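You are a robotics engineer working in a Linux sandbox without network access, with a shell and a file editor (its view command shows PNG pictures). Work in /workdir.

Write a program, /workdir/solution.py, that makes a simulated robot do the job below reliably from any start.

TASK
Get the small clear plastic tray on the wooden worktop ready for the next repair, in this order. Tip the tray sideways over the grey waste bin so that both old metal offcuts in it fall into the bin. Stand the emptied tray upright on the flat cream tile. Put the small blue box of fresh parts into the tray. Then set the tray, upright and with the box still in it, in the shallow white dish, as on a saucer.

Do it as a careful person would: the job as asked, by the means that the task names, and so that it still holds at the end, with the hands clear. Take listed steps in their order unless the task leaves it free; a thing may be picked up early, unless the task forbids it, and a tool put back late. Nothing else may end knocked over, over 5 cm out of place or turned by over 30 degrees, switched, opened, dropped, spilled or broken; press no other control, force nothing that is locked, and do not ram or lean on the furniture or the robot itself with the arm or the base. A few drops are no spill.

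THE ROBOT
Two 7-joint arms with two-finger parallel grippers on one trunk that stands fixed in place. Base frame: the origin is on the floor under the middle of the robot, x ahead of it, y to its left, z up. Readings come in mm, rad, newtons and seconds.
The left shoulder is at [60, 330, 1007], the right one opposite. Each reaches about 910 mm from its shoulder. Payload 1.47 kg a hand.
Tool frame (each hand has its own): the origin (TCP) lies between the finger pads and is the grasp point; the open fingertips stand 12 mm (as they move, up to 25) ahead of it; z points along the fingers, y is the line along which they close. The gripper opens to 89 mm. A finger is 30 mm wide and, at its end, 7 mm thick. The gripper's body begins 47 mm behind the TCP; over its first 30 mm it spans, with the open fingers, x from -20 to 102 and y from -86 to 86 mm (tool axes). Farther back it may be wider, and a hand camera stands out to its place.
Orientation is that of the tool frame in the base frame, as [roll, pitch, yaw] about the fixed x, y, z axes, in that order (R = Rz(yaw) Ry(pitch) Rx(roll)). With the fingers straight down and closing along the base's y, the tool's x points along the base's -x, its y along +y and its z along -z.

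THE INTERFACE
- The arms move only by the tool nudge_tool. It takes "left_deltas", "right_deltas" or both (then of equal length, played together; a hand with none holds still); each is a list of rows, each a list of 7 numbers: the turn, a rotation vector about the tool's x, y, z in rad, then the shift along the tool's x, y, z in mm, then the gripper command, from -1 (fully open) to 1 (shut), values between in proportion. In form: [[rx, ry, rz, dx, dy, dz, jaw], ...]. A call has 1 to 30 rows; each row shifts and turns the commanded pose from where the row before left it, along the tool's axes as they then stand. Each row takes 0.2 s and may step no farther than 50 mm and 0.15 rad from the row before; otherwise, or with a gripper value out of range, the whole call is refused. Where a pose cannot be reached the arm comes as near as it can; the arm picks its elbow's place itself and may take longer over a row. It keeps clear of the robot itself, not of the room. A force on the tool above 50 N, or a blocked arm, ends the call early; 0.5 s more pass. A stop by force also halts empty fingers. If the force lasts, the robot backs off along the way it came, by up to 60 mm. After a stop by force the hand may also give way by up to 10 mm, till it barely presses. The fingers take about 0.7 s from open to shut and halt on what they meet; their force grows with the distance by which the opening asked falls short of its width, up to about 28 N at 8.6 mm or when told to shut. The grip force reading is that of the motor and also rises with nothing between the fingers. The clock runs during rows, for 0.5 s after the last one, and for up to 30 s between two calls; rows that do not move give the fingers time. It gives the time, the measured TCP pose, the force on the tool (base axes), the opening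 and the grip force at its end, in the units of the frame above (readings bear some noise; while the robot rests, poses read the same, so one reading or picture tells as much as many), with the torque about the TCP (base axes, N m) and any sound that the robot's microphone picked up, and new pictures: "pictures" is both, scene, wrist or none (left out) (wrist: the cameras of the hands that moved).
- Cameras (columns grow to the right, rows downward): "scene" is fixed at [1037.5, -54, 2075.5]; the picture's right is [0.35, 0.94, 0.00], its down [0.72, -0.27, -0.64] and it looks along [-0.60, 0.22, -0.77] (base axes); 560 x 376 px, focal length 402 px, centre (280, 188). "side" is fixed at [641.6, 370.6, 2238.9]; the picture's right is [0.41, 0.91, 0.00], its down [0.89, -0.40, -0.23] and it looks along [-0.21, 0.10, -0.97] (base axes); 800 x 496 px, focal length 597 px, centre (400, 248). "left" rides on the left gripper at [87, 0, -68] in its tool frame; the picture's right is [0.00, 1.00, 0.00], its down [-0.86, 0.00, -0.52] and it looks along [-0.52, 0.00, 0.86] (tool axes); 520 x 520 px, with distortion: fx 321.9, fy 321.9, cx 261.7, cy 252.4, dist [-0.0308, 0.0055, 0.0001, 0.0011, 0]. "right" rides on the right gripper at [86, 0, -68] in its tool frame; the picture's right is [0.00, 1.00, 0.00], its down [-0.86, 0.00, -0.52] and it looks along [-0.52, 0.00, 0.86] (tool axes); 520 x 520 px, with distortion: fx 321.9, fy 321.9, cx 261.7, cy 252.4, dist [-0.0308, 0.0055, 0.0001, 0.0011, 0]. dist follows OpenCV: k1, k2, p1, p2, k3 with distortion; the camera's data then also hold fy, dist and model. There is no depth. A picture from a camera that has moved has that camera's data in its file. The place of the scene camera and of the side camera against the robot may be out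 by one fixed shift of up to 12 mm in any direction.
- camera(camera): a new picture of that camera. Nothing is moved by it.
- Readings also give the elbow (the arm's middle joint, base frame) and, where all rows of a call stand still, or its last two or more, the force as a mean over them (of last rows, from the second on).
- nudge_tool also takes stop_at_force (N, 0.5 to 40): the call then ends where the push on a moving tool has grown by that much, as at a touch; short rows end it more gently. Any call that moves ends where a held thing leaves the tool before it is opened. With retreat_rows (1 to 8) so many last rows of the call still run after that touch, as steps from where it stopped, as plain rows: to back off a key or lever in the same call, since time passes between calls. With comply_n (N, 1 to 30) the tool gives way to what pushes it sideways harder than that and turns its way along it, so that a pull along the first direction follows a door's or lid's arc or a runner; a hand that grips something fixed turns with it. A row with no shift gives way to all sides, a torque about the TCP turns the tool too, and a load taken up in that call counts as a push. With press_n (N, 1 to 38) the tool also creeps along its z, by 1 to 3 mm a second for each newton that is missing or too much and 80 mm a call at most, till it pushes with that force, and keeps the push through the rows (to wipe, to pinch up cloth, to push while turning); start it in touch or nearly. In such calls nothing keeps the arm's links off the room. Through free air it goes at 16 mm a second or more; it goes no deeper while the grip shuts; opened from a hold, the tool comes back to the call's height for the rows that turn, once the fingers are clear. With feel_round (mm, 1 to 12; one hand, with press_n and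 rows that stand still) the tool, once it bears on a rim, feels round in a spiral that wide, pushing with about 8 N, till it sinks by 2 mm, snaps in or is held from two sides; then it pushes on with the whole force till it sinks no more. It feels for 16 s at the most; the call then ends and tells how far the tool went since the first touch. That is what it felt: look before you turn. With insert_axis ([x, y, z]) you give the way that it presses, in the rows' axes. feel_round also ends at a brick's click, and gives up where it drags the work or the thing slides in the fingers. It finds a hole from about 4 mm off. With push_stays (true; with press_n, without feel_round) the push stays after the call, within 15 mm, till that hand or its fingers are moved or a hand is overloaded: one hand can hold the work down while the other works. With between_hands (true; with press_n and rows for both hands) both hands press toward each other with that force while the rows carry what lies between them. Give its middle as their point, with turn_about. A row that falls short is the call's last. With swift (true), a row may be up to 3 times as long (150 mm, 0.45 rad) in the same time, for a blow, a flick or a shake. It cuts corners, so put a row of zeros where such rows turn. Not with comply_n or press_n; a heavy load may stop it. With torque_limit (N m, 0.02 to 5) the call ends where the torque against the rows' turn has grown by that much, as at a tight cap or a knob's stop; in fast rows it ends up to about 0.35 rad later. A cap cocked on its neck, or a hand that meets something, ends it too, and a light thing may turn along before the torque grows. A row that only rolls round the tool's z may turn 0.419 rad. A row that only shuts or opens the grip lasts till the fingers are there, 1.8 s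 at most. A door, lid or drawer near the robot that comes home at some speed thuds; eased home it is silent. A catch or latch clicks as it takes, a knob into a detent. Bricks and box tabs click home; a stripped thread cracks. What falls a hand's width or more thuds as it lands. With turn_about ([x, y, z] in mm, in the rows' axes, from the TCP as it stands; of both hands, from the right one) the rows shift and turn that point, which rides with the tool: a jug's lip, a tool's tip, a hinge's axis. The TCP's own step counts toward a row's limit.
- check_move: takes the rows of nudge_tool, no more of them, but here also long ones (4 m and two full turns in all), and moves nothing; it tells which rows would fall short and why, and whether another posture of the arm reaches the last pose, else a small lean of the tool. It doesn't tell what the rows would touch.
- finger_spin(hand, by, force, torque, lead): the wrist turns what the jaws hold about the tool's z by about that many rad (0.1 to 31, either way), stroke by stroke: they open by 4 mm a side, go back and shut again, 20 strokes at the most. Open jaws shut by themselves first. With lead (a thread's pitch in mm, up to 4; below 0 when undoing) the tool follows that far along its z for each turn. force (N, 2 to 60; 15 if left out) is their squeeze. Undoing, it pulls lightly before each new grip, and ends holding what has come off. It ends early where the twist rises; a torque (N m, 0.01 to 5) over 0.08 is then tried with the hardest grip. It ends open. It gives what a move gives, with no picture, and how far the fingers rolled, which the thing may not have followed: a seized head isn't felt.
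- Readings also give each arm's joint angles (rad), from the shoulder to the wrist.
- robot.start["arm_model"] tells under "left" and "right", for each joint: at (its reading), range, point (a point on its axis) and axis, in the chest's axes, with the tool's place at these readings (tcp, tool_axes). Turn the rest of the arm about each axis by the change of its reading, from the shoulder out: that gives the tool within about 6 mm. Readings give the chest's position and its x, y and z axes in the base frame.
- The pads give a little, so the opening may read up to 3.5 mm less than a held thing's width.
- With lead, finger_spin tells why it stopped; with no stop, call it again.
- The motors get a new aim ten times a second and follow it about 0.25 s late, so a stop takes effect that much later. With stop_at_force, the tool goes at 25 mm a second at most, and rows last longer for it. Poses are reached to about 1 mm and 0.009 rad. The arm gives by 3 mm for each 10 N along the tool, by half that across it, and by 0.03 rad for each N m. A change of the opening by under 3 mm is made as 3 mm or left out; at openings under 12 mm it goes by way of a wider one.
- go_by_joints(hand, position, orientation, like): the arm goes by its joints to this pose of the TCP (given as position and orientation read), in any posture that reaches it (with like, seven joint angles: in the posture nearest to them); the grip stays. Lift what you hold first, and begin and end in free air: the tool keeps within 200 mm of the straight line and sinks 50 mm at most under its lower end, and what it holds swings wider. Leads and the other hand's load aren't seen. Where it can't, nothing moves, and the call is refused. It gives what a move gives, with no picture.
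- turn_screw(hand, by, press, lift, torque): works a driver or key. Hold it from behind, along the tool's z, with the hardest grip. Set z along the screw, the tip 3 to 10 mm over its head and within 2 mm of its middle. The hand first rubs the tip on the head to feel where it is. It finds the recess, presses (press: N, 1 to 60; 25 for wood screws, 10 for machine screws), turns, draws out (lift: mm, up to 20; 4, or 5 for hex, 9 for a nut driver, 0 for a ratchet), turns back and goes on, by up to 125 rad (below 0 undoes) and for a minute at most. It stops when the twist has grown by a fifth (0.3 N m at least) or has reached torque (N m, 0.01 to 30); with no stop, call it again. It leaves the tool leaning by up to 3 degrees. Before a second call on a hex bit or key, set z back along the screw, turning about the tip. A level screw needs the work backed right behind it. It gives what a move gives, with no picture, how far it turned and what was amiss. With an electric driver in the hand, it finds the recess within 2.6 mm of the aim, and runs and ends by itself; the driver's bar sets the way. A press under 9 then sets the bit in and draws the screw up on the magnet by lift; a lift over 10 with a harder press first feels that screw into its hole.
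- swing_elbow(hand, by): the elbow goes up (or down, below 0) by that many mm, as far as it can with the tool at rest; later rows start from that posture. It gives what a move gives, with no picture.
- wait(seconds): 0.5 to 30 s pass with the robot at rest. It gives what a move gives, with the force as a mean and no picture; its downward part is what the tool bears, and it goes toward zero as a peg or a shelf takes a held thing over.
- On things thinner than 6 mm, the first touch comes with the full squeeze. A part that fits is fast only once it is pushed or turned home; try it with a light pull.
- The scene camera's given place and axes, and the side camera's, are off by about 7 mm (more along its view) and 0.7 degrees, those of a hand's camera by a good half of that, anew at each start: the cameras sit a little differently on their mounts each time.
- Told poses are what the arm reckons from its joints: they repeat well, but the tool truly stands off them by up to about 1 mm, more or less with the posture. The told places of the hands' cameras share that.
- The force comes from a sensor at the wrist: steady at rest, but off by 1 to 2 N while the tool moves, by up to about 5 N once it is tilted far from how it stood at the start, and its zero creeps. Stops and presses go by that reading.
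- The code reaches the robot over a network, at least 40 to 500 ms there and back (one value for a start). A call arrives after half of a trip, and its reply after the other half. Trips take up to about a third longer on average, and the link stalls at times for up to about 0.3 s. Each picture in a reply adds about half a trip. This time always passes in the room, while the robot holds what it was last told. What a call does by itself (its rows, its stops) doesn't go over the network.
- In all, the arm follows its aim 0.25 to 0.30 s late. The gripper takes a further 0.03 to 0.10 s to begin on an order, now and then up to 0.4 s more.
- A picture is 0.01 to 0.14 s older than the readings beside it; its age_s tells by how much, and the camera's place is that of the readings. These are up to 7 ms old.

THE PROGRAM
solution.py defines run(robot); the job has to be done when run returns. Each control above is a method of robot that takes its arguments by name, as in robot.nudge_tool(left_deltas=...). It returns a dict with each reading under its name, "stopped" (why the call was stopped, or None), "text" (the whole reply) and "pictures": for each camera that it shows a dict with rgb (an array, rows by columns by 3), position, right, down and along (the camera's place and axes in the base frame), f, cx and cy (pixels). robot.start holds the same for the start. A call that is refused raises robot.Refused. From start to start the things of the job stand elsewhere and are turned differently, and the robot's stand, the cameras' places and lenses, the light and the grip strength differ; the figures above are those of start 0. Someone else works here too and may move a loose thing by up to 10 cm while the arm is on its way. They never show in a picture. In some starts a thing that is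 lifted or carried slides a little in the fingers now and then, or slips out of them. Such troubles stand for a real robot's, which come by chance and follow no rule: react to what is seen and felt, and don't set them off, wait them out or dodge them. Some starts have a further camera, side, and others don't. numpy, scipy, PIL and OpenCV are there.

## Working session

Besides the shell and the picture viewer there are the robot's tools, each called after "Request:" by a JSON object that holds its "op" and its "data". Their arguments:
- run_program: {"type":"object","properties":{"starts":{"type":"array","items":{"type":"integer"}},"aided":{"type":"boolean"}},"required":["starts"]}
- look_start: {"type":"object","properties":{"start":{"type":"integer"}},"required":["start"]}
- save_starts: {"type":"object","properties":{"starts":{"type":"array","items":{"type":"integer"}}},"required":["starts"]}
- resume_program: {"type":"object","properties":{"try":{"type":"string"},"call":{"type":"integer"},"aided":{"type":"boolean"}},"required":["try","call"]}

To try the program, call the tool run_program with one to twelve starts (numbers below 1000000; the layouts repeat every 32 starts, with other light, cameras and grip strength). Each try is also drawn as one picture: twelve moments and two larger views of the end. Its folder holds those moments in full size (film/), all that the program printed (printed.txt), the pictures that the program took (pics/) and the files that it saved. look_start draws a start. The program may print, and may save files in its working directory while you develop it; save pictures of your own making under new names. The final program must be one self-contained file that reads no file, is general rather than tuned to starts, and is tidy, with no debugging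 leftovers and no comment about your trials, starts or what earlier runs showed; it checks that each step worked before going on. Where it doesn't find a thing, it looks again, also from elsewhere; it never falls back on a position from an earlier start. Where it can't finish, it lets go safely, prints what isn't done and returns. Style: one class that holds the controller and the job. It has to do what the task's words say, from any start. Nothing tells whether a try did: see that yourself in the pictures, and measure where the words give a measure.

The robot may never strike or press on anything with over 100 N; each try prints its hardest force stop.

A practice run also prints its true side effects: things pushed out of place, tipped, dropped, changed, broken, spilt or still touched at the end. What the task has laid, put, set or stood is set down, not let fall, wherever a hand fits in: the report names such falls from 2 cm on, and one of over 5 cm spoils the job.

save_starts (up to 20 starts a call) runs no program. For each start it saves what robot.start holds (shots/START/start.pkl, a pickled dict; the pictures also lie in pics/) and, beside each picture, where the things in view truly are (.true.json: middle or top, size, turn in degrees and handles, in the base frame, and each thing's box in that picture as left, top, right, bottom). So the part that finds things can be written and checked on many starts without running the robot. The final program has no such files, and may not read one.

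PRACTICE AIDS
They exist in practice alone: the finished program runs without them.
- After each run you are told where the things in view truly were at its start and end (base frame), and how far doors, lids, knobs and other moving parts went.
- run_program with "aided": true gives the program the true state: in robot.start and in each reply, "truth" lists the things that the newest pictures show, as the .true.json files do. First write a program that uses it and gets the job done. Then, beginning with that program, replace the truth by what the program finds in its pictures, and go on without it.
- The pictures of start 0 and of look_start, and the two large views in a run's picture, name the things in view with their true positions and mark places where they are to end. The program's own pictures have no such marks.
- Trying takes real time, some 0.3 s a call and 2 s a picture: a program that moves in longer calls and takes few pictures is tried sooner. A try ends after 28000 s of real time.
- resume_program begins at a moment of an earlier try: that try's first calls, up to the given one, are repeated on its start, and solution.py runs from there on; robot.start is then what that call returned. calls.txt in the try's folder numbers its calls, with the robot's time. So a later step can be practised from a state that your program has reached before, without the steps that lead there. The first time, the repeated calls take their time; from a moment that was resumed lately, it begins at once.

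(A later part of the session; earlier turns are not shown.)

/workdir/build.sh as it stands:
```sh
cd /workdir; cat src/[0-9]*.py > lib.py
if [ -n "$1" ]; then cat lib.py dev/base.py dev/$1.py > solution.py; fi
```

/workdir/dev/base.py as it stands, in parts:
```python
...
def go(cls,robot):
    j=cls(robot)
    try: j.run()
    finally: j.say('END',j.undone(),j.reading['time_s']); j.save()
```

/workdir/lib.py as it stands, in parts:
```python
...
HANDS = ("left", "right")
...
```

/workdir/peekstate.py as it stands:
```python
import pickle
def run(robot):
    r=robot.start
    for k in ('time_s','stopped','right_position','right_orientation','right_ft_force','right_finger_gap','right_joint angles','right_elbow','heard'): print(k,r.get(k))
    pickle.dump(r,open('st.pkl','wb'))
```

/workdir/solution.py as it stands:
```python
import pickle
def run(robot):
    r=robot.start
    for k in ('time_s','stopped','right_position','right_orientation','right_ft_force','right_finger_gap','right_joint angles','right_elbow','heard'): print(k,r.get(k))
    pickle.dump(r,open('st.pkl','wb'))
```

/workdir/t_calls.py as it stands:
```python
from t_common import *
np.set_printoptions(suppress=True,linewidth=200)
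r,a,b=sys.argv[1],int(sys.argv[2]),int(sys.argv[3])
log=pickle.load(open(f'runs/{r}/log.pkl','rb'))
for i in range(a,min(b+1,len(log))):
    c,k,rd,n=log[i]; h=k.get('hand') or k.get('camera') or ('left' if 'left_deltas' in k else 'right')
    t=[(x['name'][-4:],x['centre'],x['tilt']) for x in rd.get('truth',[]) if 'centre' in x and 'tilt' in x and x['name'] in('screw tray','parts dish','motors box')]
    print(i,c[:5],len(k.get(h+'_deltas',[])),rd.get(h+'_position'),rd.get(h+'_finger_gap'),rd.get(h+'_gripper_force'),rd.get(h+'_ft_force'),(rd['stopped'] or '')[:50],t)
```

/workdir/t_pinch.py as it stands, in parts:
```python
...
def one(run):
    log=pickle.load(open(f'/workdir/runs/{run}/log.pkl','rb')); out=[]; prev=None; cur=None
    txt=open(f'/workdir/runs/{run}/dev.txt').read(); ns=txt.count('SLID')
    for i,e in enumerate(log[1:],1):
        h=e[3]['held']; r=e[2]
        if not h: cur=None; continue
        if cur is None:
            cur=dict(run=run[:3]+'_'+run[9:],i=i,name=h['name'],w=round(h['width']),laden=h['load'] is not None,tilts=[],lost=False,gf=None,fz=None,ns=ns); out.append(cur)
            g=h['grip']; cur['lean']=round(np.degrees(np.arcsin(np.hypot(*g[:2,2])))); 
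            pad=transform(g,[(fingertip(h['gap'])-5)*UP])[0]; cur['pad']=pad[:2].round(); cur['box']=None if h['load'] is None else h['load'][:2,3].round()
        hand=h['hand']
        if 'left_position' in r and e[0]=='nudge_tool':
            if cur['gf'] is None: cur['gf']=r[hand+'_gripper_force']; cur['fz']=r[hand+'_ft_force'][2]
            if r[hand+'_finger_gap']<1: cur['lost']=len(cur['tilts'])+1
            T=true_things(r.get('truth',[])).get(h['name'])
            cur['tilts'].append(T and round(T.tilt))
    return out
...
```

```bash
cd /workdir && sed -n 1,200p src/32_find.py
```

```text
# ---------------------------------------------------------------------------- finding things

# How far apart the points lie at which an edge is tested.
SPACING = 3.0
# Tints under this one are blue.
BLUE = -0.85
WORK_CELLS = np.arange(0, 900, CELL), np.arange(0, 600, CELL)
# How well its outline suits a picture at the least, where a thing stands on its host.
ON_HOST = {"tray": 0.2, "box": 0.45}
# A held thing whose edges suit the picture less than this, out of 100, has swung round in the fingers.
LEAST_MERIT = 22
# A thing that leans by more than this rests on the edge of another.
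ASLANT = 0.1
# The box as its outline shows, and the label on its lid.
BOX, LABEL = (47.0, 45.2, 33.5), (29.3, 40.9)
# Stretches of a finger's outline in its camera, from the middle of its pad's end: both ends and the way outward.
FINGER_EDGES = np.array([
    ((-15.2, 0, -4), (-14.8, 0, -34), (-1, 0, 0)),
    ((-11, 0, -0.3), (11, 0, -0.3), (0, 0, 1)),
    ((14.6, 1.5, -0.6), (14.6, 5, -0.6), (0, 0, 1)),
    ((14.6, 7.5, -3), (14.6, 7.5, -14), (0, 1, 0)),
    ((14.6, 8.5, -19), (14.6, 8.5, -36), (0, 1, 0)),
])


def camera_shift(view, tool, gap):
    """How far the hand's camera sits from its told place, in tool axes, judged by the open fingers."""
    lines = np.concatenate([FINGER_EDGES, FINGER_EDGES * (1, -1, 1)])
    first, last, outward = np.moveaxis(np.repeat(lines, 8, 0), 1, 0)
    points = first + np.resize(np.linspace(0, 1, 8), len(first))[:, None] * (last - first)
    points += np.outer(np.repeat((1, -1), len(first) // 2), (0, gap / 2, 0)) + fingertip(gap) * UP
    normals = across(points, last - first, outward, (inverse(tool) @ view.camera)[:3, 3]) @ tool[:3, :3].T
    spans = (14, 14, 14, 0, 0, 0)
    found = fit_edges(lambda frame: [edges(view, transform(frame, points), normals, TO_BRIGHTER)], tool, spans, 0.05)
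    return -(inverse(tool) @ found)[:3, 3]


def rim(size, frame, eye, inset=0.0):
    """Points round a thing's top, so far in from its outside, and outward directions across that line."""
    x, y, z = size
    points, outward = [], []
    for out in ((1, 0, 0), (-1, 0, 0), (0, 1, 0), (0, -1, 0)):
        reach, run = (x / 2, y / 2) if out[0] else (y / 2, x / 2)
        along = np.arange(CORNER - run, run - CORNER, SPACING)
        points.append(np.multiply(out, reach - inset) + np.outer(along, np.cross(UP, out)) + z * UP)
        outward.append(np.tile(out, (len(along), 1)))
    points, outward = transform(frame, np.concatenate(points)), np.concatenate(outward) @ frame[:3, :3].T
    return points, across(points, np.cross(frame[:3, 2], outward), outward, eye)


def box_edges(view, frame):
    """The outline of the box, which is not quite square, and that of its label, which tells how it is turned."""
    eye, (x, y, z) = view.camera[:3, 3], BOX
    ends = grid((-9, 9), (-17.5, 17.5), [z])
    lengthwise, crosswise = sample(view, transform(frame, [ends, ends[:, [1, 0, 2]]]))[..., 0]
    frame = frame @ upright((0, 0, 0), np.pi / 2 * (np.nansum(crosswise - lengthwise) > 0))
    body = solid(frame, (-x / 2, -y / 2, 0), (x / 2, y / 2, z))
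    return [edges(view, *outline(body, eye, SPACING), TO_WARMER), edges(view, *rim((*LABEL, z), frame, eye), TO_COOLER)]


def thing_edges(view, name, frame):
    """The edges of a thing: those that tell whether it is there, and for a hollow one the inside of its rim.

    Pale things show their outline against the worktop's wood, and elsewhere only their lit rims.
    """
    if name == "box":
        return box_edges(view, frame)
    eye, size = view.camera[:3, 3], SIZE[name]
    points, normals = rim(size, frame, eye, 0.7 * view.tray_only)
    face = np.maximum(-size[2] * normals[:, 2], 0)
    if view.tray_only:
        return [edges(view, points, normals, OFF_RIM, band=face)]
    inner = [edges(view, *rim(size, frame, eye, WALL), ONTO_RIM)] if name in HOLLOW else []
    if view.bench is None or abs(frame[2, 3] - WORKTOP_Z) > 1:
        return [edges(view, points, normals, OFF_RIM), *inner]
    rays = points + (face[:, None] + 3) * normals - eye
    behind = eye + rays * ((WORKTOP_Z - eye[2]) / np.minimum(rays[:, 2:], -1))
    on_wood = (transform(inverse(view.bench), behind)[:, :2].min(1) > 5) & ~hidden(view.blockers, eye, behind)
    return [edges(view, points[on_wood], normals[on_wood], OFF_PALE, band=face[on_wood]), *inner]


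def sighting(view, name, frame):
    """How much of a thing at this pose shows, and how well its outline, worst side and inner edges suit the picture."""
    (outer, *others), (x, y, _) = thing_edges(view, name, frame), SIZE[name]
    rates, inner = edge_rates([outer], width=1.0)[0], edge_rates(others, width=1.0)[0]
    if len(rates):
        blue = (sample(view, (outer.points - 2 * outer.normals)[None])[0, :, 0] < BLUE).mean()
        rates = rates * (ramp(blue, 0.1, 0.3) if name == "box" else ramp(blue, 0.5, 0.25))
    local = transform(inverse(frame), outer.points)[:, :2] / (x, y)
    sides = np.argmax(np.hstack([local, -local]), 1)
    means = [rates[sides == side].mean() for side in range(4) if (sides == side).sum() >= 5]
    return SimpleNamespace(name=name, frame=frame, sides=len(means), share=len(rates) * SPACING / (2 * (x + y)),
                           mean=rates.mean() if means else 0.0, worst=min(means, default=0.0),
                           inner=inner.sum() / max(len(inner), 1))


def fit_thing(view, name, guess, reach):
    frame = fit_edges(lambda frame: thing_edges(view, name, frame), guess, (reach, reach, 0, 0, 0, reach / 50))
    return sighting(view, name, frame)


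def altered(record, **fields):
    return SimpleNamespace(**{**vars(record), **fields})


def blocked(view, solids):
    return altered(view, blockers=view.blockers + solids)


def blanked(view, mask):
    return altered(view, maps=np.where(mask[..., None], np.nan, view.maps).astype(np.float32))


def filled(mask):
    """The mask with each of its patches filled out to a convex one."""
    mask = mask.astype(np.uint8)
    for contour in cv2.findContours(mask, cv2.RETR_EXTERNAL, cv2.CHAIN_APPROX_SIMPLE)[0]:
        cv2.fillConvexPoly(mask, cv2.convexHull(contour), 1)
    return mask


def tints_shown(view, points):
    tints = sample(view, points[None])[0, :, 0]
    return tints[np.isfinite(tints) & ~hidden(view.blockers, view.camera[:3, 3], points)]


def view_for_tray(view, host, frame):
    """The view without the box and the host's edges, lest they be taken for the tray's.

    Where the tile shows warmer than what stands on it, all so warm gets one colour. Else the edges are blanked out.
    """
    view, eye = blanked(view, cv2.dilate(filled(view.maps[..., 0] < BLUE), np.ones((3, 3)))), view.camera[:3, 3]
    if host == "tile":
        top = transform(frame, grid(np.arange(-42, 43, 2), np.arange(-30, 31, 2), [20]))
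        middle, margin = (tints_shown(view, points) for points in (top, rim(SIZE[host], frame, eye, 3.5)[0]))
        if min(len(middle), len(margin)) > 15 and np.percentile(margin, 70) > np.percentile(middle, 30) + 0.065:
            maps = np.clip(view.maps - np.percentile(middle, 30), 0, 0.1) * (2.2, 0)
            return altered(view, maps=maps.astype(np.float32), tray_only=True)
    lines = [outline(thing_solid(host, frame), eye, 1)[0]]
    lines += [rim(SIZE[host], frame, eye, inset)[0] for inset in (0, WALL) if host in HOLLOW]
    mask, radius = np.zeros(view.maps.shape[:2], np.uint8), round(2 * view.focal[0] / length(frame[:3, 3] - eye))
    for pixel in project(view, np.concatenate(lines)).round().astype(int).tolist():
        cv2.circle(mask, pixel, radius, 1, -1)
    return blanked(view, mask)


def search_thing(view, name):
    """The likeliest poses of a thing on the worktop, roughly: where a patch of its colour and size lies on wood."""
    x, y, z = SIZE[name]
    (xs, ys), span = WORK_CELLS, np.arange(-84, 85, CELL)
    tint, light = np.stack([plan_view(view, view.bench, xs, ys, height, view.blockers) for height in (0.1 * z, z)], 1)
    blue = ramp(tint, -0.95, -1.3)
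    pale = ramp(tint, -0.25, -0.45) * ramp(light, -0.6, -0.2) * (1 - blue)
    own, other = np.mean((blue, pale) if name == "box" else (pale, blue), 1)
    yaws, scores = np.arange(0, np.pi, np.pi / 18), []
    for yaw in yaws:
        local = grid(span, span, [0]) @ upright((0, 0, 0), yaw)[:3, :3]
        beyond = (np.abs(local[:, :2]) - (x / 2, y / 2)).max(1).reshape(len(span), -1)
        core, ring = ramp(beyond, 2, -2) * (beyond > -20), ramp(np.abs(beyond - 9), 7, 4)
        scores.append(correlate(2 * own + 1.4 * other - 1, core / core.sum())
                      - correlate(own + other / 2, ring / ring.sum()))
    best, poses = np.max(scores, 0), []
    for _ in range(4):
        i, j = np.unravel_index(best.argmax(), best.shape)
        if best[i, j] > 0.15:
            poses.append(view.bench @ upright((xs[i], ys[j], 0), yaws[np.argmax(np.array(scores)[:, i, j])]))
        best[length(grid(xs - xs[i], ys - ys[j])).reshape(best.shape) < 0.6 * x] = 0
    return poses


def find_on_worktop(view, name, sides=4):
    """The pose of a thing that shows so many sides and suits the picture better than another would, or None."""
    def merit(seen):
        return (seen.mean + seen.worst) / 2 * (seen.sides >= sides) - 0.1 * (4 - seen.sides)

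    guesses = search_thing(view, name)
    if name == "box":
        guesses = [guess @ upright((0, 0, 0), yaw) for guess in guesses for yaw in (0, -0.5, 0.5)]
    sightings = [fit_thing(view, name, guess, 11 if name == "box" else 7) for guess in guesses]
    rivals = [other for other in SIZE if "box" not in (name, other) and other != name]
    for seen in sorted(sightings, key=merit, reverse=True):
        if merit(seen) > (0.75 if name == "box" else 0.58) and all(
                fit_thing(view, other, seen.frame, 7).mean < seen.mean for other in rivals):
            return seen.frame
    return None


def find_on_host(view, name, host, seat_frame):
    """The pose of a thing that stands on its host, or within its walls, or None."""
    corners = grid((-0.5, 0.5), (-0.5, 0.5), [0]) * np.subtract(SIZE[name], WALL)
    room_for_it = np.divide(SIZE[host][:2], 2) - WALL if host in HOLLOW else np.inf
    shifts, guesses = grid(np.arange(-50, 51, 2.5), np.arange(-37.5, 38, 2.5), [0]), []
    for yaw in np.arange(0, np.pi / (1 + (name == "box")), np.pi / 36):
        turn = upright((0, 0, 0), yaw)
        fitting = shifts[(np.abs(shifts[:, None] + transform(turn, corners))[..., :2] < room_for_it).all((1, 2))]
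        if len(fitting):
            motions = seat_frame @ pose(fitting) @ inverse(seat_frame)
            scores = edge_rates(thing_edges(view, name, seat_frame @ turn), motions, 1.2).sum(1)
```

```bash
cd /workdir && python t_calls.py 017_start18 48 58 | cut -c1-220; grep -HE "LOST" runs/0{13,14,15,16,17,18,21,27,31}*/dev.txt | sed 's/runs\///; s/\/dev.txt//' | tr '\n' ';'; cp peekstate.py solution.py; sed -n 200,340p src/32_find.py
```

```text
48 nudge 2 [687.5, -76.9, 940.3] 47.3 20.3 [0.3, 0.2, 0.3]  [('tray', [713.0, -326.0, 916.0], 0), (' box', [688.0, -79.0, 912.0], 0), ('dish', [783.0, -211.0, 903.0], 0)]
49 camer 0 None None None None  [('tray', [713.0, -326.0, 916.0], 0), (' box', [688.0, -79.0, 912.0], 0), ('dish', [783.0, -211.0, 903.0], 0)]
50 nudge 6 [686.8, -77.1, 1002.6] 47.3 20.4 [0.6, -0.1, -0.1]  [('tray', [713.0, -326.0, 916.0], 0), (' box', [687.0, -79.0, 975.0], 0), ('dish', [783.0, -211.0, 903.0], 0)]
51 camer 0 None None None None  [('tray', [713.0, -326.0, 916.0], 0), (' box', [687.0, -79.0, 975.0], 0), ('dish', [783.0, -211.0, 903.0], 0)]
52 nudge 3 [694.2, -96.5, 1014.7] 47.3 20.8 [0.3, -0.3, -0.1]  [('tray', [713.0, -326.0, 916.0], 0), (' box', [694.0, -99.0, 987.0], 1), ('dish', [783.0, -211.0, 903.0], 0)]
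53 camer 0 None None None None  [('tray', [713.0, -326.0, 916.0], 0), (' box', [694.0, -99.0, 987.0], 1), ('dish', [783.0, -211.0, 903.0], 0)]
54 nudge 12 [700.2, -158.7, 1013.6] 0.0 15.2 [0.4, 0.4, 0.3] stopped in row 4 (right hand): the held thing left [('tray', [713.0, -326.0, 916.0], 0), (' box', [699.0, -114.0, 912.0], 0), ('dish', [783.0, -211.0, 903.0], 
55 nudge 2 [700.1, -158.6, 1013.6] 56.4 0.1 [0.2, 0.2, 0.6]  [('tray', [713.0, -326.0, 916.0], 0), (' box', [699.0, -114.0, 912.0], 0), ('dish', [783.0, -211.0, 903.0], 0)]
56 nudge 5 [651.1, -210.3, 1098.1] 56.4 0.1 [0.3, -0.2, 0.2]  [('tray', [713.0, -326.0, 916.0], 0), (' box', [699.0, -114.0, 912.0], 0), ('dish', [783.0, -211.0, 903.0], 0)]
57 camer 0 None None None None  [('tray', [713.0, -326.0, 916.0], 0), (' box', [699.0, -114.0, 912.0], 0), ('dish', [783.0, -211.0, 903.0], 0)]
58 nudge 2 [651.4, -210.2, 1098.0] 76.4 0.1 [0.2, 0.0, 0.1]  [('tray', [713.0, -326.0, 916.0], 0), (' box', [699.0, -114.0, 912.0], 0), ('dish', [783.0, -211.0, 903.0], 0)]
015_start21:[25] LOST tray;015_start21:[47] LOST tray;015_start21:[118] LOST tray;015_start27:[85] LOST tray;015_start27:[180] LOST tray;016_start18:[77] LOST tray;016_start2:[86] LOST tray;017_start18:[54] LOST box;021_start55:[74] LOST tray;027_start79:[127] LOST tray;            scores = edge_rates(thing_edges(view, name, seat_frame @ turn), motions, 1.2).sum(1)
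            guesses.append((scores.max(), motions[scores.argmax()] @ seat_frame @ turn))
    seen = max((fit_thing(view, name, frame, 3) for _, frame in sorted(guesses, key=lambda guess: -guess[0])[:3]),
               key=lambda seen: seen.mean + seen.inner)
    shown = seen.sides >= 3 and seen.share > 0.33
    return seen.frame if shown and seen.worst > 0.2 and seen.mean + min(seen.inner, 0.1) > 0.62 else None


def laden_edges(view, name, frame, load):
    """The edges of a thing, and those of the box if it has that for a load."""
    if load is None:
        return thing_edges(view, name, frame), []
    box = frame @ load
    return thing_edges(blocked(view, [thing_solid("box", box)]), name, frame), thing_edges(view, "box", box)


def resting(name, places, supports):
    """The poses in which a thing comes to rest when it is let down at these places, (x, y, yaw) each."""
    x, y, _ = SIZE[name]
    level = upright(places * (1, 1, 0), places[:, 2])
    feet = rim((x - 2, y - 2, 0), np.eye(4), UP)[0]
    ground = np.full((len(places), len(feet)), WORKTOP_Z, np.float32)
    for support, frame in supports.items():
        *size, height = SIZE[support]
        beyond = (np.abs(transform(inverse(frame) @ level, feet)[..., :2]) - np.divide(size, 2)).max(-1)
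        top = frame[2, 3] + np.where((beyond < -WALL) & (support in HOLLOW), FLOOR, height)
        np.maximum(ground, top * (beyond < 0), out=ground)
    slopes = grid(*[np.linspace(-0.35, 0.35, 15)] * 2, [0])
    lifts = np.array([(ground - rise).max(1) for rise in (slopes @ feet.T).astype(np.float32)])
    best = (lifts + length(slopes)[:, None]).argmin(0)
    return level @ pose(np.outer(lifts.min(0), UP), np.cross(slopes[best], UP))


def fit_resting(view, name, guess, load, supports, random):
    """The resting pose near the guess that suits the picture best, be it on the edge of one of the supports."""
    best, frame = np.array([(*guess[:2, 3], yaw_of(guess))]), None
    for spread, number in ((22, 8000), (5, 1500), (2.5, 600), (1, 300)):
        places = random.choice(best, number) + random.normal(0, spread, (number, 3)) * (1, 1, 0.012)
        frames = resting(name, np.vstack([best[:1], places]), supports)
        groups = sum(laden_edges(view, name, frames[0], load), [])
        order = np.argsort(-edge_rates(groups, frames[1:] @ inverse(frames[0]), min(spread / 2, 3)).sum(1))
        best, frame = places[order[:30]], frames[1 + order[0]]
    return frame


def shows_aslant(view, frame):
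    """Whether the box near this pose suits the picture better tilted than level."""
    def merit(tilt):
        guess = level.frame @ middle @ pose(5 * any(tilt) * UP, tilt) @ inverse(middle)
        return edge_rates(box_edges(view, fit_thing(view, "box", guess, 6).frame), width=1.0).mean()

    level, middle = fit_thing(view, "box", upright(frame[:3, 3], yaw_of(frame)), 12), pose(25 * UP)
    tilts = ((0.25, 0, 0), (-0.25, 0, 0), (0, 0.25, 0), (0, -0.25, 0))
    return level.sides >= 3 and max(map(merit, tilts)) > max(merit((0, 0, 0)) + 0.05, 0.55)


def find_aslant(view, name, known, random):
    """The pose of a thing that has come down near where it was known to be, on the edge of another, or None."""
    load = inverse(known[name]) @ known["box"] if "box" in riders(known, name) else None
    supports = {other: known[other] for other in SIZE if other in known and other not in (name, "box")}
    with_box = name == "box" or load is not None
    if with_box and lean_of(known["box"]) < ASLANT and not shows_aslant(view, known["box"]):
        return None
    view = blocked(altered(view, bench=None), [thing_solid(*support) for support in supports.items()])
    frame = fit_resting(view, name, known[name], load, supports, random)
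    frame = fit_edges(lambda frame: sum(laden_edges(view, name, frame, load), []), frame, (3, 3, 0, 0, 0, 0.06))
    seen = sighting(view, name, frame)
    shown = with_box or seen.sides == 4 and seen.worst > 0.2 and seen.mean > 0.5
    return frame if shown and lean_of(frame) > ASLANT else None


def fit_held(view, held, guess, margin=3.0):
    """The held thing's pose near the guess, and that of its load in it: between the pads it may slide and turn.

    A slide counts only where it suits the picture better, by this margin, than a shift of the load alone.
    """
    def model(frame):
        return laden_edges(view, held.name, frame, held.load)

    def fit(frame, reach, sway, finest):
        spans = (reach, sway * (1 if held.width > 2 * WALL else 0.4), reach, 0, reach / 35, 0)
        found = fit_edges(lambda pads: sum(model(pads @ inverse(pivot)), []), frame @ pivot, spans, finest)
        return found @ inverse(pivot)

    def merit(frame, load=held.load):
        rates = [edge_rates(own, (frame @ inverse(guess))[None])]
        if load is not None:
            rates.append(edge_rates(borne, (frame @ load @ inverse(guess @ held.load))[None]))
        slide, rates = difference(guess @ pivot, frame @ pivot)[0], np.hstack(rates)
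        return 100 * rates.sum() / max(rates.size, 1) - 0.7 * length(slide) - 1.5 * max(slide[2], 0)

    view = altered(view, bench=None)
    own, borne = model(guess)
    contact = transform(held.grip, [(fingertip(held.gap) - 5) * UP])[0]
    pivot = upright(contact, np.arctan2(held.grip[0, 1], -held.grip[1, 1]))
    slides = pose([(0, 0, 0), (0, 0, -5), (0, 0, -10), (-7, 0, -3), (7, 0, -3), (-7, 0, 4), (7, 0, 4)])
    slid = max((fit(guess @ pivot @ slide @ inverse(pivot), 3.5, 1.5, 0.5) for slide in slides), key=merit)
    slid, still = fit(slid, 1.5, 0.7, 0.1), fit(guess, 0, 1.5, 0.1)
    load = None if held.load is None else inverse(still) @ fit_thing(view, "box", still @ held.load, 6).frame
    frame, load = (slid, held.load) if merit(slid) > merit(still, load) + margin else (still, load)
    return SimpleNamespace(frame=frame, load=load, merit=merit(frame, load))


def fit_twisted(view, guess):
    """The pose of the box, which shutting fingers may have turned and pushed a good way."""
    tries = [fit_thing(view, "box", guess @ upright((0, 0, 0), yaw), 14) for yaw in np.linspace(-0.6, 0.6, 7)]
    return max((fit_thing(view, "box", seen.frame, 3) for seen in tries), key=lambda seen: seen.mean + seen.inner).frame


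def grip_depth(held):
    """How far below the held thing's top the pads reach."""
    return SIZE[held.name][2] - transform(held.grip, grid((-15, 15), [0], [fingertip(held.gap)]))[:, 2].min()


def shows_offcut(view, frame):
    """Whether the tray's floor shows a short and narrow patch that is warmer than its surroundings."""
    x, y, _ = SIZE["tray"]
    xs, ys = np.arange(-x / 2 - 8, x / 2 + 8, 0.5), np.arange(-y / 2 - 8, y / 2 + 8, 0.5)
    tint, _ = plan_view(view, frame, xs, ys, FLOOR + 1.5, view.blockers)
    shown = np.outer(np.abs(xs) < x / 2 - WALL, np.abs(ys) < y / 2 - WALL) & np.isfinite(tint)
    tint = cv2.GaussianBlur(np.nan_to_num(tint, nan=np.median(tint[shown]) if shown.any() else 0), (0, 0), 1.5)
    shapes = ((15, 15), (55, 1), (1, 55))
    backdrop = np.max([cv2.morphologyEx(tint, cv2.MORPH_OPEN, np.ones(shape)) for shape in shapes], 0)
    marked = shown & (tint > backdrop + 0.04)
    return bool((cv2.connectedComponentsWithStats(marked.astype(np.uint8))[2][1:, cv2.CC_STAT_AREA] > 60).any())


def clutter_votes(view):
    """For each cell of the worktop, 1 where the picture shows something dark or blue, and -1 where it shows wood."""
    tint, light = plan_view(view, view.bench, *WORK_CELLS, 0, view.blockers)
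    shown = cv2.erode(np.isfinite(tint).astype(np.uint8), np.ones((5, 5))) > 0
    return shown * (1.0 * ((tint < -0.35) & ((light < -0.6) | (tint < -0.95))) - (tint > -0.25))


def clutter_solids(bench, taken):
    """The worktop's taken cells as one low solid, with specks left out and notches filled."""
    taken = filled(cv2.morphologyEx(taken.astype(np.uint8), cv2.MORPH_OPEN, np.ones((4, 4))))
    body = solid(bench, (0, 0, 0), (0, 0, CLUTTER_HEIGHT), "map")
    outside, inside = (cv2.distanceTransform(mask, cv2.DIST_L2, 5) for mask in (1 - taken, taken))
    body.field = CELL * (outside - inside)
    return [body] if taken.any() else []
```

Request:
{"op": "resume_program", "data": {"try": "030_start104", "call": 58}}

```text
start 104: the program ran to its end; ended at 100 s after 0 calls; force stops 0; side effects: boxed motors tipped; boxed motors was dropped, not set down; picture: runs/038_start104/film.png
truly, at the start (base frame, mm): screw tray middle [645.0, -139.0, 904.0], turned 31.0 degrees; waste bin middle [523.0, 25.0, 1030.0], turned 34.0 degrees; ceramic soldering tile middle [698.0, -320.0, 901.0], turned 45.0 degrees; motors box middle [904.0, -167.0, 912.0], turned 30.0 degrees; screw tray top [645.0, -139.0, 899.0], turned 31.0 degrees; parts dish middle [786.0, -201.0, 903.0], turned -138.0 degrees; cable box middle [831.0, 173.0, 1337.0], turned -42.0 degrees; masking tape middle [684.0, 161.0, 907.0], turned 45.0 degrees
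truly, at the end (base frame, mm): screw tray middle [697.0, -319.0, 916.0], turned -45.0 degrees; waste bin middle [523.0, 25.0, 1030.0], turned 34.0 degrees; ceramic soldering tile middle [698.0, -320.0, 901.0], turned 45.0 degrees; motors box middle [625.0, -242.0, 912.0], turned -25.0 degrees; screw tray top [697.0, -319.0, 911.0], turned -45.0 degrees; parts dish middle [786.0, -201.0, 903.0], turned -138.0 degrees; motors drawer middle [928.0, -317.0, 997.0], slid to 0.0 (shut 0.0, open 130.0); cameras drawer middle [928.0, -317.0, 1072.0], slid to 0.0 (shut 0.0, open 130.0); kitchen scale tare button middle [846.0, -123.0, 914.0], slid to -0.0 (shut 0.0, open 2.0); shields drawer middle [928.0, -317.0, 922.0], slid to 0.0 (shut 0.0, open 130.0); kitchen scale middle [868.0, -23.0, 904.0], turned -45.0 degrees; picks drawer middle [1016.0, -405.0, 997.0], slid to 0.0 (shut 0.0, open 130.0); boards drawer middle [1016.0, -405.0, 1072.0], slid to 0.0 (shut 0.0, open 130.0); tested drawer middle [1016.0, -405.0, 922.0], slid to 0.0 (shut 0.0, open 130.0); grey cupboard drawer middle [687.0, -13.0, 780.0], slid to 0.0 (shut 0.0, open 475.0); cable box middle [831.0, 173.0, 1337.0], turned -42.0 degrees
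truly, parts that move: cameras drawer slides from 0 (shut) to 130 (open) mm: 0 at the start, 0 to 0 on the way, 0 at the end; kitchen scale tare button slides from 0 (shut) to 2 (open) mm: -0 at the start, -0 to -0 on the way, -0 at the end; motors drawer slides from 0 (shut) to 130 (open) mm: 0 at the start, 0 to 0 on the way, 0 at the end; shields drawer slides from 0 (shut) to 130 (open) mm: 0 at the start, 0 to 0 on the way, 0 at the end; boards drawer slides from 0 (shut) to 130 (open) mm: 0 at the start, 0 to 0 on the way, 0 at the end; picks drawer slides from 0 (shut) to 130 (open) mm: 0 at the start, 0 to 0 on the way, 0 at the end; tested drawer slides from 0 (shut) to 130 (open) mm: 0 at the start, 0 to 0 on the way, 0 at the end; grey cupboard drawer slides from 0 (shut) to 475 (open) mm: 0 at the start, 0 to 0 on the way, 0 at the end
time_s 99.8
stopped stopped in row 3 (right hand): the held thing left the tool; the commanded pose is now the measured one
right_position [679.9, -296.6, 1016.0]
right_orientation [-3.136, -1.038, -0.201]
right_ft_force [0.2, -0.2, 0.4]
right_finger_gap 0.0
right_joint angles [0.016, 0.11, -0.01, 2.053, -1.852, 0.18, 1.963]
right_elbow [143.9, -329.1, 1292.9]
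heard thud
```

```bash
cd /workdir
cat > dev/w.py <<'E'
exec(open('/workdir/dev/real.py').read())
class Watch(Real):
    def call(self,control,**k):
        r=super().call(control,**k)
        if control=='go_by_joints':
            super().call('camera',camera=k['hand']); super().call('camera',camera='scene')
        elif control=='camera' and k['camera'] in HANDS: super().call('camera',camera='scene')
        return r
def run(robot): go(Watch,robot)
E
sh build.sh w; df -h /workdir | tail -1; du -sh runs; cat t_common.py | head -40
```

```text
/dev/vda        252G  8.7G   73G  11% /
6.8G	runs
import pickle,json,time,sys
from lib import *
NAMES={'screw tray':'tray','waste bin':'bin','ceramic soldering tile':'tile','motors box':'box','parts dish':'dish'}
def truth_poses(things):
    out={}
    for t in things:
        if t['name'] in NAMES and 'centre' in t:
            n=NAMES[t['name']]; out[n]=upright((*t['centre'][:2],t['foot_top_z'][0]),np.radians(t['yaw']+(90 if n in('tray','box') else 0)))
    return out
def true_bench(s):
    b=pickle.load(open('/workdir/bench_est.pkl','rb'))[s%32,'side']; a=0 if s%32 in (0,4) else -np.pi/4
    c=transform(upright((0,0,0),-a)@b,[[581,117,0]])[0][:2]-[581,117]; base=np.array([230,230] if a==0 else [182,233])
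    c=base+50*np.round((c-base)/50)
    return upright((0,0,895),a)@pose((*c,0))
def load(s):
    d=pickle.load(open(f'/workdir/shots/{s}/start.pkl','rb'))
    return d,truth_poses(json.load(open(f'/workdir/shots/{s}/pics/000_scene.true.json'))['things']),true_bench(s)
```

Request:
{"op": "run_program", "data": {"starts": [0,4,94,66,41,11,77,18,53,24], "aided": true}}

```text
start 0: the program ran to its end; ended at 212 s after 183 calls; force stops 0; side effects: none; picture: runs/039_start0/film.png
truly, at the start (base frame, mm): screw tray middle [559.0, 433.0, 904.0], turned 21.0 degrees; waste bin middle [336.0, 547.0, 1030.0], turned 87.0 degrees; ceramic soldering tile middle [717.0, 443.0, 901.0], turned 22.0 degrees; motors box middle [515.0, 553.0, 912.0], turned 137.0 degrees; screw tray top [559.0, 433.0, 899.0], turned 21.0 degrees; parts dish middle [763.0, 570.0, 903.0], turned 90.0 degrees
truly, at the end (base frame, mm): screw tray middle [731.0, 573.0, 908.0], turned -12.0 degrees; waste bin middle [336.0, 547.0, 1030.0], turned 87.0 degrees; ceramic soldering tile middle [717.0, 443.0, 901.0], turned 22.0 degrees; motors box middle [731.0, 572.0, 920.0], turned 79.0 degrees; screw tray top [731.0, 573.0, 903.0], turned -12.0 degrees; parts dish middle [731.0, 575.0, 903.0], turned 78.0 degrees
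truly, parts that move: kitchen scale tare button slides from 0 (shut) to 2 (open) mm: -0 at the start, -0 to -0 on the way, -0 at the end; cameras drawer slides from 0 (shut) to 130 (open) mm: 0 at the start, 0 to 0 on the way, 0 at the end; motors drawer slides from 0 (shut) to 130 (open) mm: 0 at the start, 0 to 0 on the way, 0 at the end; shields drawer slides from 0 (shut) to 130 (open) mm: 0 at the start, 0 to 0 on the way, 0 at the end; grey cupboard drawer slides from 0 (shut) to 475 (open) mm: 0 at the start, 0 to 0 on the way, 0 at the end; top grey drawer unit drawer slides from 0 (shut) to 475 (open) mm: 0 at the start, 0 to 0 on the way, 0 at the end; second grey drawer unit drawer slides from 0 (shut) to 475 (open) mm: 0 at the start, 0 to 0 on the way, 0 at the end; picks drawer slides from 0 (shut) to 130 (open) mm: 0 at the start, 0 to 0 on the way, 0 at the end
The job is done.

start 4: the program ran to its end; ended at 277 s after 208 calls; force stops 0; side effects: none; picture: runs/039_start4/film.png
truly, at the start (base frame, mm): screw tray middle [610.0, 439.0, 904.0], turned -92.0 degrees; waste bin middle [385.0, 457.0, 1030.0], turned -174.0 degrees; ceramic soldering tile middle [692.0, 282.0, 901.0], turned 40.0 degrees; motors box middle [565.0, 516.0, 912.0], turned -119.0 degrees; screw tray top [610.0, 439.0, 899.0], turned -92.0 degrees; parts dish middle [739.0, 431.0, 903.0], turned -138.0 degrees; cable box middle [465.0, 710.0, 1337.0], turned 3.0 degrees
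truly, at the end (base frame, mm): screw tray middle [738.0, 431.0, 908.0], turned -46.0 degrees; waste bin middle [385.0, 457.0, 1030.0], turned -174.0 degrees; metal offcut middle [396.0, 518.0, 900.0], turned -102.0 degrees; ceramic soldering tile middle [692.0, 282.0, 901.0], turned 40.0 degrees; motors box middle [735.0, 430.0, 920.0], turned 133.0 degrees; screw tray top [738.0, 431.0, 903.0], turned -46.0 degrees; parts dish middle [739.0, 431.0, 903.0], turned -137.0 degrees; cable box middle [465.0, 710.0, 1337.0], turned 3.0 degrees
truly, parts that move: kitchen scale tare button slides from 0 (shut) to 2 (open) mm: -0 at the start, -0 to -0 on the way, -0 at the end; cameras drawer slides from 0 (shut) to 130 (open) mm: 0 at the start, 0 to 0 on the way, 0 at the end; grey cupboard drawer slides from 0 (shut) to 475 (open) mm: 0 at the start, 0 to 0 on the way, 0 at the end; motors drawer slides from 0 (shut) to 130 (open) mm: 0 at the start, 0 to 0 on the way, 0 at the end; shields drawer slides from 0 (shut) to 130 (open) mm: 0 at the start, 0 to 0 on the way, 0 at the end; boards drawer slides from 0 (shut) to 130 (open) mm: 0 at the start, 0 to 0 on the way, 0 at the end; picks drawer slides from 0 (shut) to 130 (open) mm: 0 at the start, 0 to 0 on the way, 0 at the end; tested drawer slides from 0 (shut) to 130 (open) mm: 0 at the start, 0 to 0 on the way, 0 at the end
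The job is done.

start 94: the program ran to its end; ended at 268 s after 190 calls; force stops 0; side effects: none; picture: runs/039_start94/film.png
truly, at the start (base frame, mm): screw tray middle [752.0, -114.0, 904.0], turned 16.0 degrees; waste bin middle [513.0, -21.0, 1030.0], turned 168.0 degrees; metal offcut middle [747.0, -99.0, 900.0], turned 16.0 degrees; ceramic soldering tile middle [718.0, -272.0, 901.0], turned 10.0 degrees; motors box middle [838.0, -22.0, 912.0], turned -132.0 degrees; screw tray top [752.0, -114.0, 899.0], turned 16.0 degrees; parts dish middle [876.0, -148.0, 903.0], turned 38.0 degrees; cable box middle [831.0, 173.0, 1337.0], turned -42.0 degrees
truly, at the end (base frame, mm): screw tray middle [875.0, -146.0, 908.0], turned -52.0 degrees; waste bin middle [513.0, -21.0, 1030.0], turned 168.0 degrees; metal offcut middle [466.0, -31.0, 900.0], turned 161.0 degrees; ceramic soldering tile middle [718.0, -272.0, 901.0], turned 10.0 degrees; motors box middle [873.0, -145.0, 920.0], turned -143.0 degrees; screw tray top [875.0, -146.0, 903.0], turned -52.0 degrees; parts dish middle [876.0, -148.0, 903.0], turned 38.0 degrees; cable box middle [831.0, 173.0, 1337.0], turned -42.0 degrees
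truly, parts that move: cameras drawer slides from 0 (shut) to 130 (open) mm: 0 at the start, 0 to 0 on the way, 0 at the end; motors drawer slides from 0 (shut) to 130 (open) mm: 0 at the start, 0 to 0 on the way, 0 at the end; shields drawer slides from 0 (shut) to 130 (open) mm: 0 at the start, 0 to 0 on the way, 0 at the end; kitchen scale tare button slides from 0 (shut) to 2 (open) mm: -0 at the start, -0 to -0 on the way, -0 at the end; grey cupboard drawer slides from 0 (shut) to 475 (open) mm: 0 at the start, 0 to 0 on the way, 0 at the end; boards drawer slides from 0 (shut) to 130 (open) mm: 0 at the start, 0 to 0 on the way, 0 at the end; picks drawer slides from 0 (shut) to 130 (open) mm: 0 at the start, 0 to 0 on the way, 0 at the end; tested drawer slides from 0 (shut) to 130 (open) mm: 0 at the start, 0 to 0 on the way, 0 at the end
The job is done.

start 66: the program ran to its end; ended at 225 s after 209 calls; force stops 0; side effects: none; picture: runs/039_start66/film.png
truly, at the start (base frame, mm): screw tray middle [906.0, -142.0, 904.0], turned 64.0 degrees; waste bin middle [518.0, 39.0, 1030.0], turned 55.0 degrees; ceramic soldering tile middle [799.0, -307.0, 901.0], turned 67.0 degrees; motors box middle [627.0, -139.0, 912.0], turned 153.0 degrees; screw tray top [906.0, -142.0, 899.0], turned 64.0 degrees; parts dish middle [789.0, -52.0, 903.0], turned -35.0 degrees
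truly, at the end (base frame, mm): screw tray middle [785.0, -51.0, 908.0], turned -126.0 degrees; waste bin middle [518.0, 39.0, 1030.0], turned 55.0 degrees; ceramic soldering tile middle [799.0, -307.0, 901.0], turned 67.0 degrees; motors box middle [777.0, -44.0, 920.0], turned 143.0 degrees; screw tray top [785.0, -51.0, 903.0], turned -126.0 degrees; parts dish middle [789.0, -52.0, 903.0], turned -35.0 degrees
truly, parts that move: cameras drawer slides from 0 (shut) to 130 (open) mm: 0 at the start, 0 to 0 on the way, 0 at the end; kitchen scale tare button slides from 0 (shut) to 2 (open) mm: -0 at the start, -0 to -0 on the way, -0 at the end; motors drawer slides from 0 (shut) to 130 (open) mm: 0 at the start, 0 to 0 on the way, 0 at the end; shields drawer slides from 0 (shut) to 130 (open) mm: 0 at the start, 0 to 0 on the way, 0 at the end; boards drawer slides from 0 (shut) to 130 (open) mm: 0 at the start, 0 to 0 on the way, 0 at the end; picks drawer slides from 0 (shut) to 130 (open) mm: 0 at the start, 0 to 0 on the way, 0 at the end; tested drawer slides from 0 (shut) to 130 (open) mm: 0 at the start, 0 to 0 on the way, 0 at the end; grey cupboard drawer slides from 0 (shut) to 475 (open) mm: 0 at the start, 0 to 0 on the way, 0 at the end
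The job is done.

start 41: the program ran to its end; ended at 205 s after 153 calls; force stops 0; side effects: none; picture: runs/039_start41/film.png
truly, at the start (base frame, mm): screw tray middle [630.0, -156.0, 904.0], turned -33.0 degrees; waste bin middle [602.0, 95.0, 1030.0], turned -48.0 degrees; metal offcut middle [638.0, -144.0, 900.0], turned -33.0 degrees; ceramic soldering tile middle [774.0, -218.0, 901.0], turned -86.0 degrees; motors box middle [735.0, -61.0, 912.0], turned 68.0 degrees; screw tray top [630.0, -156.0, 899.0], turned -33.0 degrees; parts dish middle [886.0, -95.0, 903.0], turned -178.0 degrees
truly, at the end (base frame, mm): screw tray middle [883.0, -95.0, 908.0], turned -88.0 degrees; waste bin middle [602.0, 95.0, 1030.0], turned -48.0 degrees; ceramic soldering tile middle [774.0, -219.0, 901.0], turned -86.0 degrees; motors box middle [882.0, -94.0, 920.0], turned 2.0 degrees; screw tray top [883.0, -95.0, 903.0], turned -88.0 degrees; parts dish middle [886.0, -95.0, 903.0], turned -179.0 degrees
truly, parts that move: cameras drawer slides from 0 (shut) to 130 (open) mm: 0 at the start, 0 to 0 on the way, 0 at the end; motors drawer slides from 0 (shut) to 130 (open) mm: 0 at the start, 0 to 0 on the way, 0 at the end; kitchen scale tare button slides from 0 (shut) to 2 (open) mm: -0 at the start, -0 to -0 on the way, -0 at the end; shields drawer slides from 0 (shut) to 130 (open) mm: 0 at the start, 0 to 0 on the way, 0 at the end; boards drawer slides from 0 (shut) to 130 (open) mm: 0 at the start, 0 to 0 on the way, 0 at the end; grey cupboard drawer slides from 0 (shut) to 475 (open) mm: 0 at the start, 0 to 0 on the way, 0 at the end; picks drawer slides from 0 (shut) to 130 (open) mm: 0 at the start, 0 to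 0 on the way, 0 at the end; tested drawer slides from 0 (shut) to 130 (open) mm: 0 at the start, 0 to 0 on the way, 0 at the end
The job is done.

start 11: the program ran to its end; ended at 148 s after 151 calls; force stops 0; side effects: none; picture: runs/039_start11/film.png
truly, at the start (base frame, mm): screw tray middle [684.0, -125.0, 904.0], turned -124.0 degrees; waste bin middle [580.0, 119.0, 1030.0], turned 143.0 degrees; ceramic soldering tile middle [722.0, -251.0, 901.0], turned 142.0 degrees; motors box middle [718.0, 1.0, 912.0], turned 57.0 degrees; screw tray top [684.0, -125.0, 899.0], turned -124.0 degrees; parts dish middle [872.0, -84.0, 903.0], turned 28.0 degrees
truly, at the end (base frame, mm): screw tray middle [873.0, -85.0, 908.0], turned -61.0 degrees; waste bin middle [580.0, 119.0, 1030.0], turned 143.0 degrees; ceramic soldering tile middle [722.0, -251.0, 901.0], turned 142.0 degrees; motors box middle [875.0, -85.0, 920.0], turned 116.0 degrees; screw tray top [873.0, -85.0, 903.0], turned -61.0 degrees; parts dish middle [872.0, -84.0, 903.0], turned 27.0 degrees
truly, parts that move: cameras drawer slides from 0 (shut) to 130 (open) mm: 0 at the start, 0 to 0 on the way, 0 at the end; motors drawer slides from 0 (shut) to 130 (open) mm: 0 at the start, 0 to 0 on the way, 0 at the end; shields drawer slides from 0 (shut) to 130 (open) mm: 0 at the start, 0 to 0 on the way, 0 at the end; grey cupboard drawer slides from 0 (shut) to 475 (open) mm: 0 at the start, 0 to 0 on the way, 0 at the end; kitchen scale tare button slides from 0 (shut) to 2 (open) mm: -0 at the start, -0 to -0 on the way, -0 at the end; boards drawer slides from 0 (shut) to 130 (open) mm: 0 at the start, 0 to 0 on the way, 0 at the end; picks drawer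 slides from 0 (shut) to 130 (open) mm: 0 at the start, 0 to 0 on the way, 0 at the end; tested drawer slides from 0 (shut) to 130 (open) mm: 0 at the start, 0 to 0 on the way, 0 at the end
The job is done.

start 77: the program ran to its end; ended at 176 s after 160 calls; force stops 0; side effects: none; picture: runs/039_start77/film.png
truly, at the start (base frame, mm): screw tray middle [741.0, -66.0, 904.0], turned -39.0 degrees; waste bin middle [498.0, 88.0, 1030.0], turned -55.0 degrees; ceramic soldering tile middle [646.0, -167.0, 901.0], turned 4.0 degrees; motors box middle [731.0, 58.0, 912.0], turned -144.0 degrees; screw tray top [741.0, -66.0, 899.0], turned -39.0 degrees; parts dish middle [847.0, -132.0, 903.0], turned -173.0 degrees
truly, at the end (base frame, mm): screw tray middle [845.0, -132.0, 908.0], turned -84.0 degrees; waste bin middle [498.0, 88.0, 1030.0], turned -55.0 degrees; ceramic soldering tile middle [646.0, -167.0, 901.0], turned 4.0 degrees; motors box middle [844.0, -130.0, 920.0], turned -83.0 degrees; screw tray top [845.0, -132.0, 903.0], turned -84.0 degrees; parts dish middle [847.0, -132.0, 903.0], turned -173.0 degrees
truly, parts that move: cameras drawer slides from 0 (shut) to 130 (open) mm: 0 at the start, 0 to 0 on the way, 0 at the end; motors drawer slides from 0 (shut) to 130 (open) mm: 0 at the start, 0 to 0 on the way, 0 at the end; shields drawer slides from 0 (shut) to 130 (open) mm: 0 at the start, 0 to 0 on the way, 0 at the end; kitchen scale tare button slides from 0 (shut) to 2 (open) mm: -0 at the start, -0 to -0 on the way, -0 at the end; grey cupboard drawer slides from 0 (shut) to 475 (open) mm: 0 at the start, 0 to 0 on the way, 0 at the end; boards drawer slides from 0 (shut) to 130 (open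) mm: 0 at the start, 0 to 0 on the way, 0 at the end; picks drawer slides from 0 (shut) to 130 (open) mm: 0 at the start, 0 to 0 on the way, 0 at the end; tested drawer slides from 0 (shut) to 130 (open) mm: 0 at the start, 0 to 0 on the way, 0 at the end
The job is done.

start 18: the program ran to its end; ended at 218 s after 170 calls; force stops 0; side effects: none; picture: runs/039_start18/film.png
truly, at the start (base frame, mm): screw tray middle [643.0, -171.0, 904.0], turned -178.0 degrees; waste bin middle [466.0, 37.0, 1030.0], turned -52.0 degrees; ceramic soldering tile middle [714.0, -327.0, 901.0], turned 165.0 degrees; motors box middle [687.0, -78.0, 912.0], turned -96.0 degrees; screw tray top [643.0, -171.0, 899.0], turned -178.0 degrees; parts dish middle [783.0, -211.0, 903.0], turned 48.0 degrees; cable box middle [795.0, 209.0, 1337.0], turned -42.0 degrees; masking tape middle [660.0, 207.0, 907.0], turned 45.0 degrees
truly, at the end (base frame, mm): screw tray middle [786.0, -206.0, 908.0], turned 138.0 degrees; waste bin middle [466.0, 37.0, 1030.0], turned -52.0 degrees; ceramic soldering tile middle [714.0, -327.0, 901.0], turned 165.0 degrees; motors box middle [794.0, -198.0, 920.0], turned -132.0 degrees; screw tray top [786.0, -206.0, 903.0], turned 138.0 degrees; parts dish middle [784.0, -211.0, 903.0], turned 48.0 degrees; cable box middle [795.0, 209.0, 1337.0], turned -42.0 degrees; masking tape middle [660.0, 207.0, 907.0], turned 45.0 degrees
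truly, parts that move: cameras drawer slides from 0 (shut) to 130 (open) mm: 0 at the start, 0 to 0 on the way, 0 at the end; kitchen scale tare button slides from 0 (shut) to 2 (open) mm: -0 at the start, -0 to -0 on the way, -0 at the end; motors drawer slides from 0 (shut) to 130 (open) mm: 0 at the start, 0 to 0 on the way, 0 at the end; shields drawer slides from 0 (shut) to 130 (open) mm: 0 at the start, 0 to 0 on the way, 0 at the end; grey cupboard drawer slides from 0 (shut) to 475 (open) mm: 0 at the start, 0 to 0 on the way, 0 at the end; boards drawer slides from 0 (shut) to 130 (open) mm: 0 at the start, 0 to 0 on the way, 0 at the end; picks drawer slides from 0 (shut) to 130 (open) mm: 0 at the start, 0 to 0 on the way, 0 at the end; tested drawer slides from 0 (shut) to 130 (open) mm: 0 at the start, 0 to 0 on the way, 0 at the end
The job is done.

start 53: the program ran to its end; ended at 190 s after 166 calls; force stops 0; side effects: none; picture: runs/039_start53/film.png
truly, at the start (base frame, mm): screw tray middle [605.0, -51.0, 904.0], turned -106.0 degrees; waste bin middle [515.0, 122.0, 1030.0], turned 45.0 degrees; metal offcut middle [591.0, -47.0, 900.0], turned -106.0 degrees; ceramic soldering tile middle [678.0, -194.0, 901.0], turned 8.0 degrees; motors box middle [774.0, 2.0, 912.0], turned 141.0 degrees; screw tray top [605.0, -51.0, 899.0], turned -106.0 degrees; parts dish middle [808.0, -115.0, 903.0], turned 132.0 degrees
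truly, at the end (base frame, mm): screw tray middle [811.0, -118.0, 908.0], turned -138.0 degrees; waste bin middle [515.0, 122.0, 1030.0], turned 45.0 degrees; ceramic soldering tile middle [678.0, -194.0, 901.0], turned 8.0 degrees; motors box middle [818.0, -124.0, 920.0], turned 44.0 degrees; screw tray top [811.0, -118.0, 903.0], turned -138.0 degrees; parts dish middle [808.0, -115.0, 903.0], turned 132.0 degrees
truly, parts that move: kitchen scale tare button slides from 0 (shut) to 2 (open) mm: -0 at the start, -0 to -0 on the way, -0 at the end; grey cupboard drawer slides from 0 (shut) to 475 (open) mm: 0 at the start, 0 to 0 on the way, 0 at the end; cameras drawer slides from 0 (shut) to 130 (open) mm: 0 at the start, 0 to 0 on the way, 0 at the end; motors drawer slides from 0 (shut) to 130 (open) mm: 0 at the start, 0 to 0 on the way, 0 at the end; shields drawer slides from 0 (shut) to 130 (open) mm: 0 at the start, 0 to 0 on the way, 0 at the end; picks drawer slides from 0 (shut) to 130 (open) mm: 0 at the start, 0 to 0 on the way, 0 at the end
The job is done.

start 24: the program ran to its end; ended at 173 s after 158 calls; force stops 0; side effects: none; picture: runs/039_start24/film.png
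truly, at the start (base frame, mm): screw tray middle [627.0, -112.0, 904.0], turned -55.0 degrees; waste bin middle [597.0, 167.0, 1030.0], turned 136.0 degrees; ceramic soldering tile middle [734.0, -187.0, 901.0], turned -122.0 degrees; motors box middle [773.0, -49.0, 912.0], turned -68.0 degrees; screw tray top [627.0, -112.0, 899.0], turned -55.0 degrees; parts dish middle [880.0, -108.0, 903.0], turned 17.0 degrees
truly, at the end (base frame, mm): screw tray middle [880.0, -110.0, 908.0], turned -73.0 degrees; waste bin middle [597.0, 167.0, 1030.0], turned 136.0 degrees; ceramic soldering tile middle [734.0, -187.0, 901.0], turned -122.0 degrees; motors box middle [878.0, -108.0, 920.0], turned -71.0 degrees; screw tray top [880.0, -110.0, 903.0], turned -73.0 degrees; parts dish middle [880.0, -108.0, 903.0], turned 17.0 degrees
truly, parts that move: cameras drawer slides from 0 (shut) to 130 (open) mm: 0 at the start, 0 to 0 on the way, 0 at the end; motors drawer slides from 0 (shut) to 130 (open) mm: 0 at the start, 0 to 0 on the way, 0 at the end; grey cupboard drawer slides from 0 (shut) to 475 (open) mm: 0 at the start, 0 to 0 on the way, 0 at the end; kitchen scale tare button slides from 0 (shut) to 2 (open) mm: -0 at the start, -0 to -0 on the way, -0 at the end; shields drawer slides from 0 (shut) to 130 (open) mm: 0 at the start, 0 to 0 on the way, 0 at the end; picks drawer slides from 0 (shut) to 130 (open) mm: 0 at the start, 0 to 0 on the way, 0 at the end; tested drawer slides from 0 (shut) to 130 (open) mm: 0 at the start, 0 to 0 on the way, 0 at the end; boards drawer slides from 0 (shut) to 130 (open) mm: 0 at the start, 0 to 0 on the way, 0 at the end
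The job is done.
```

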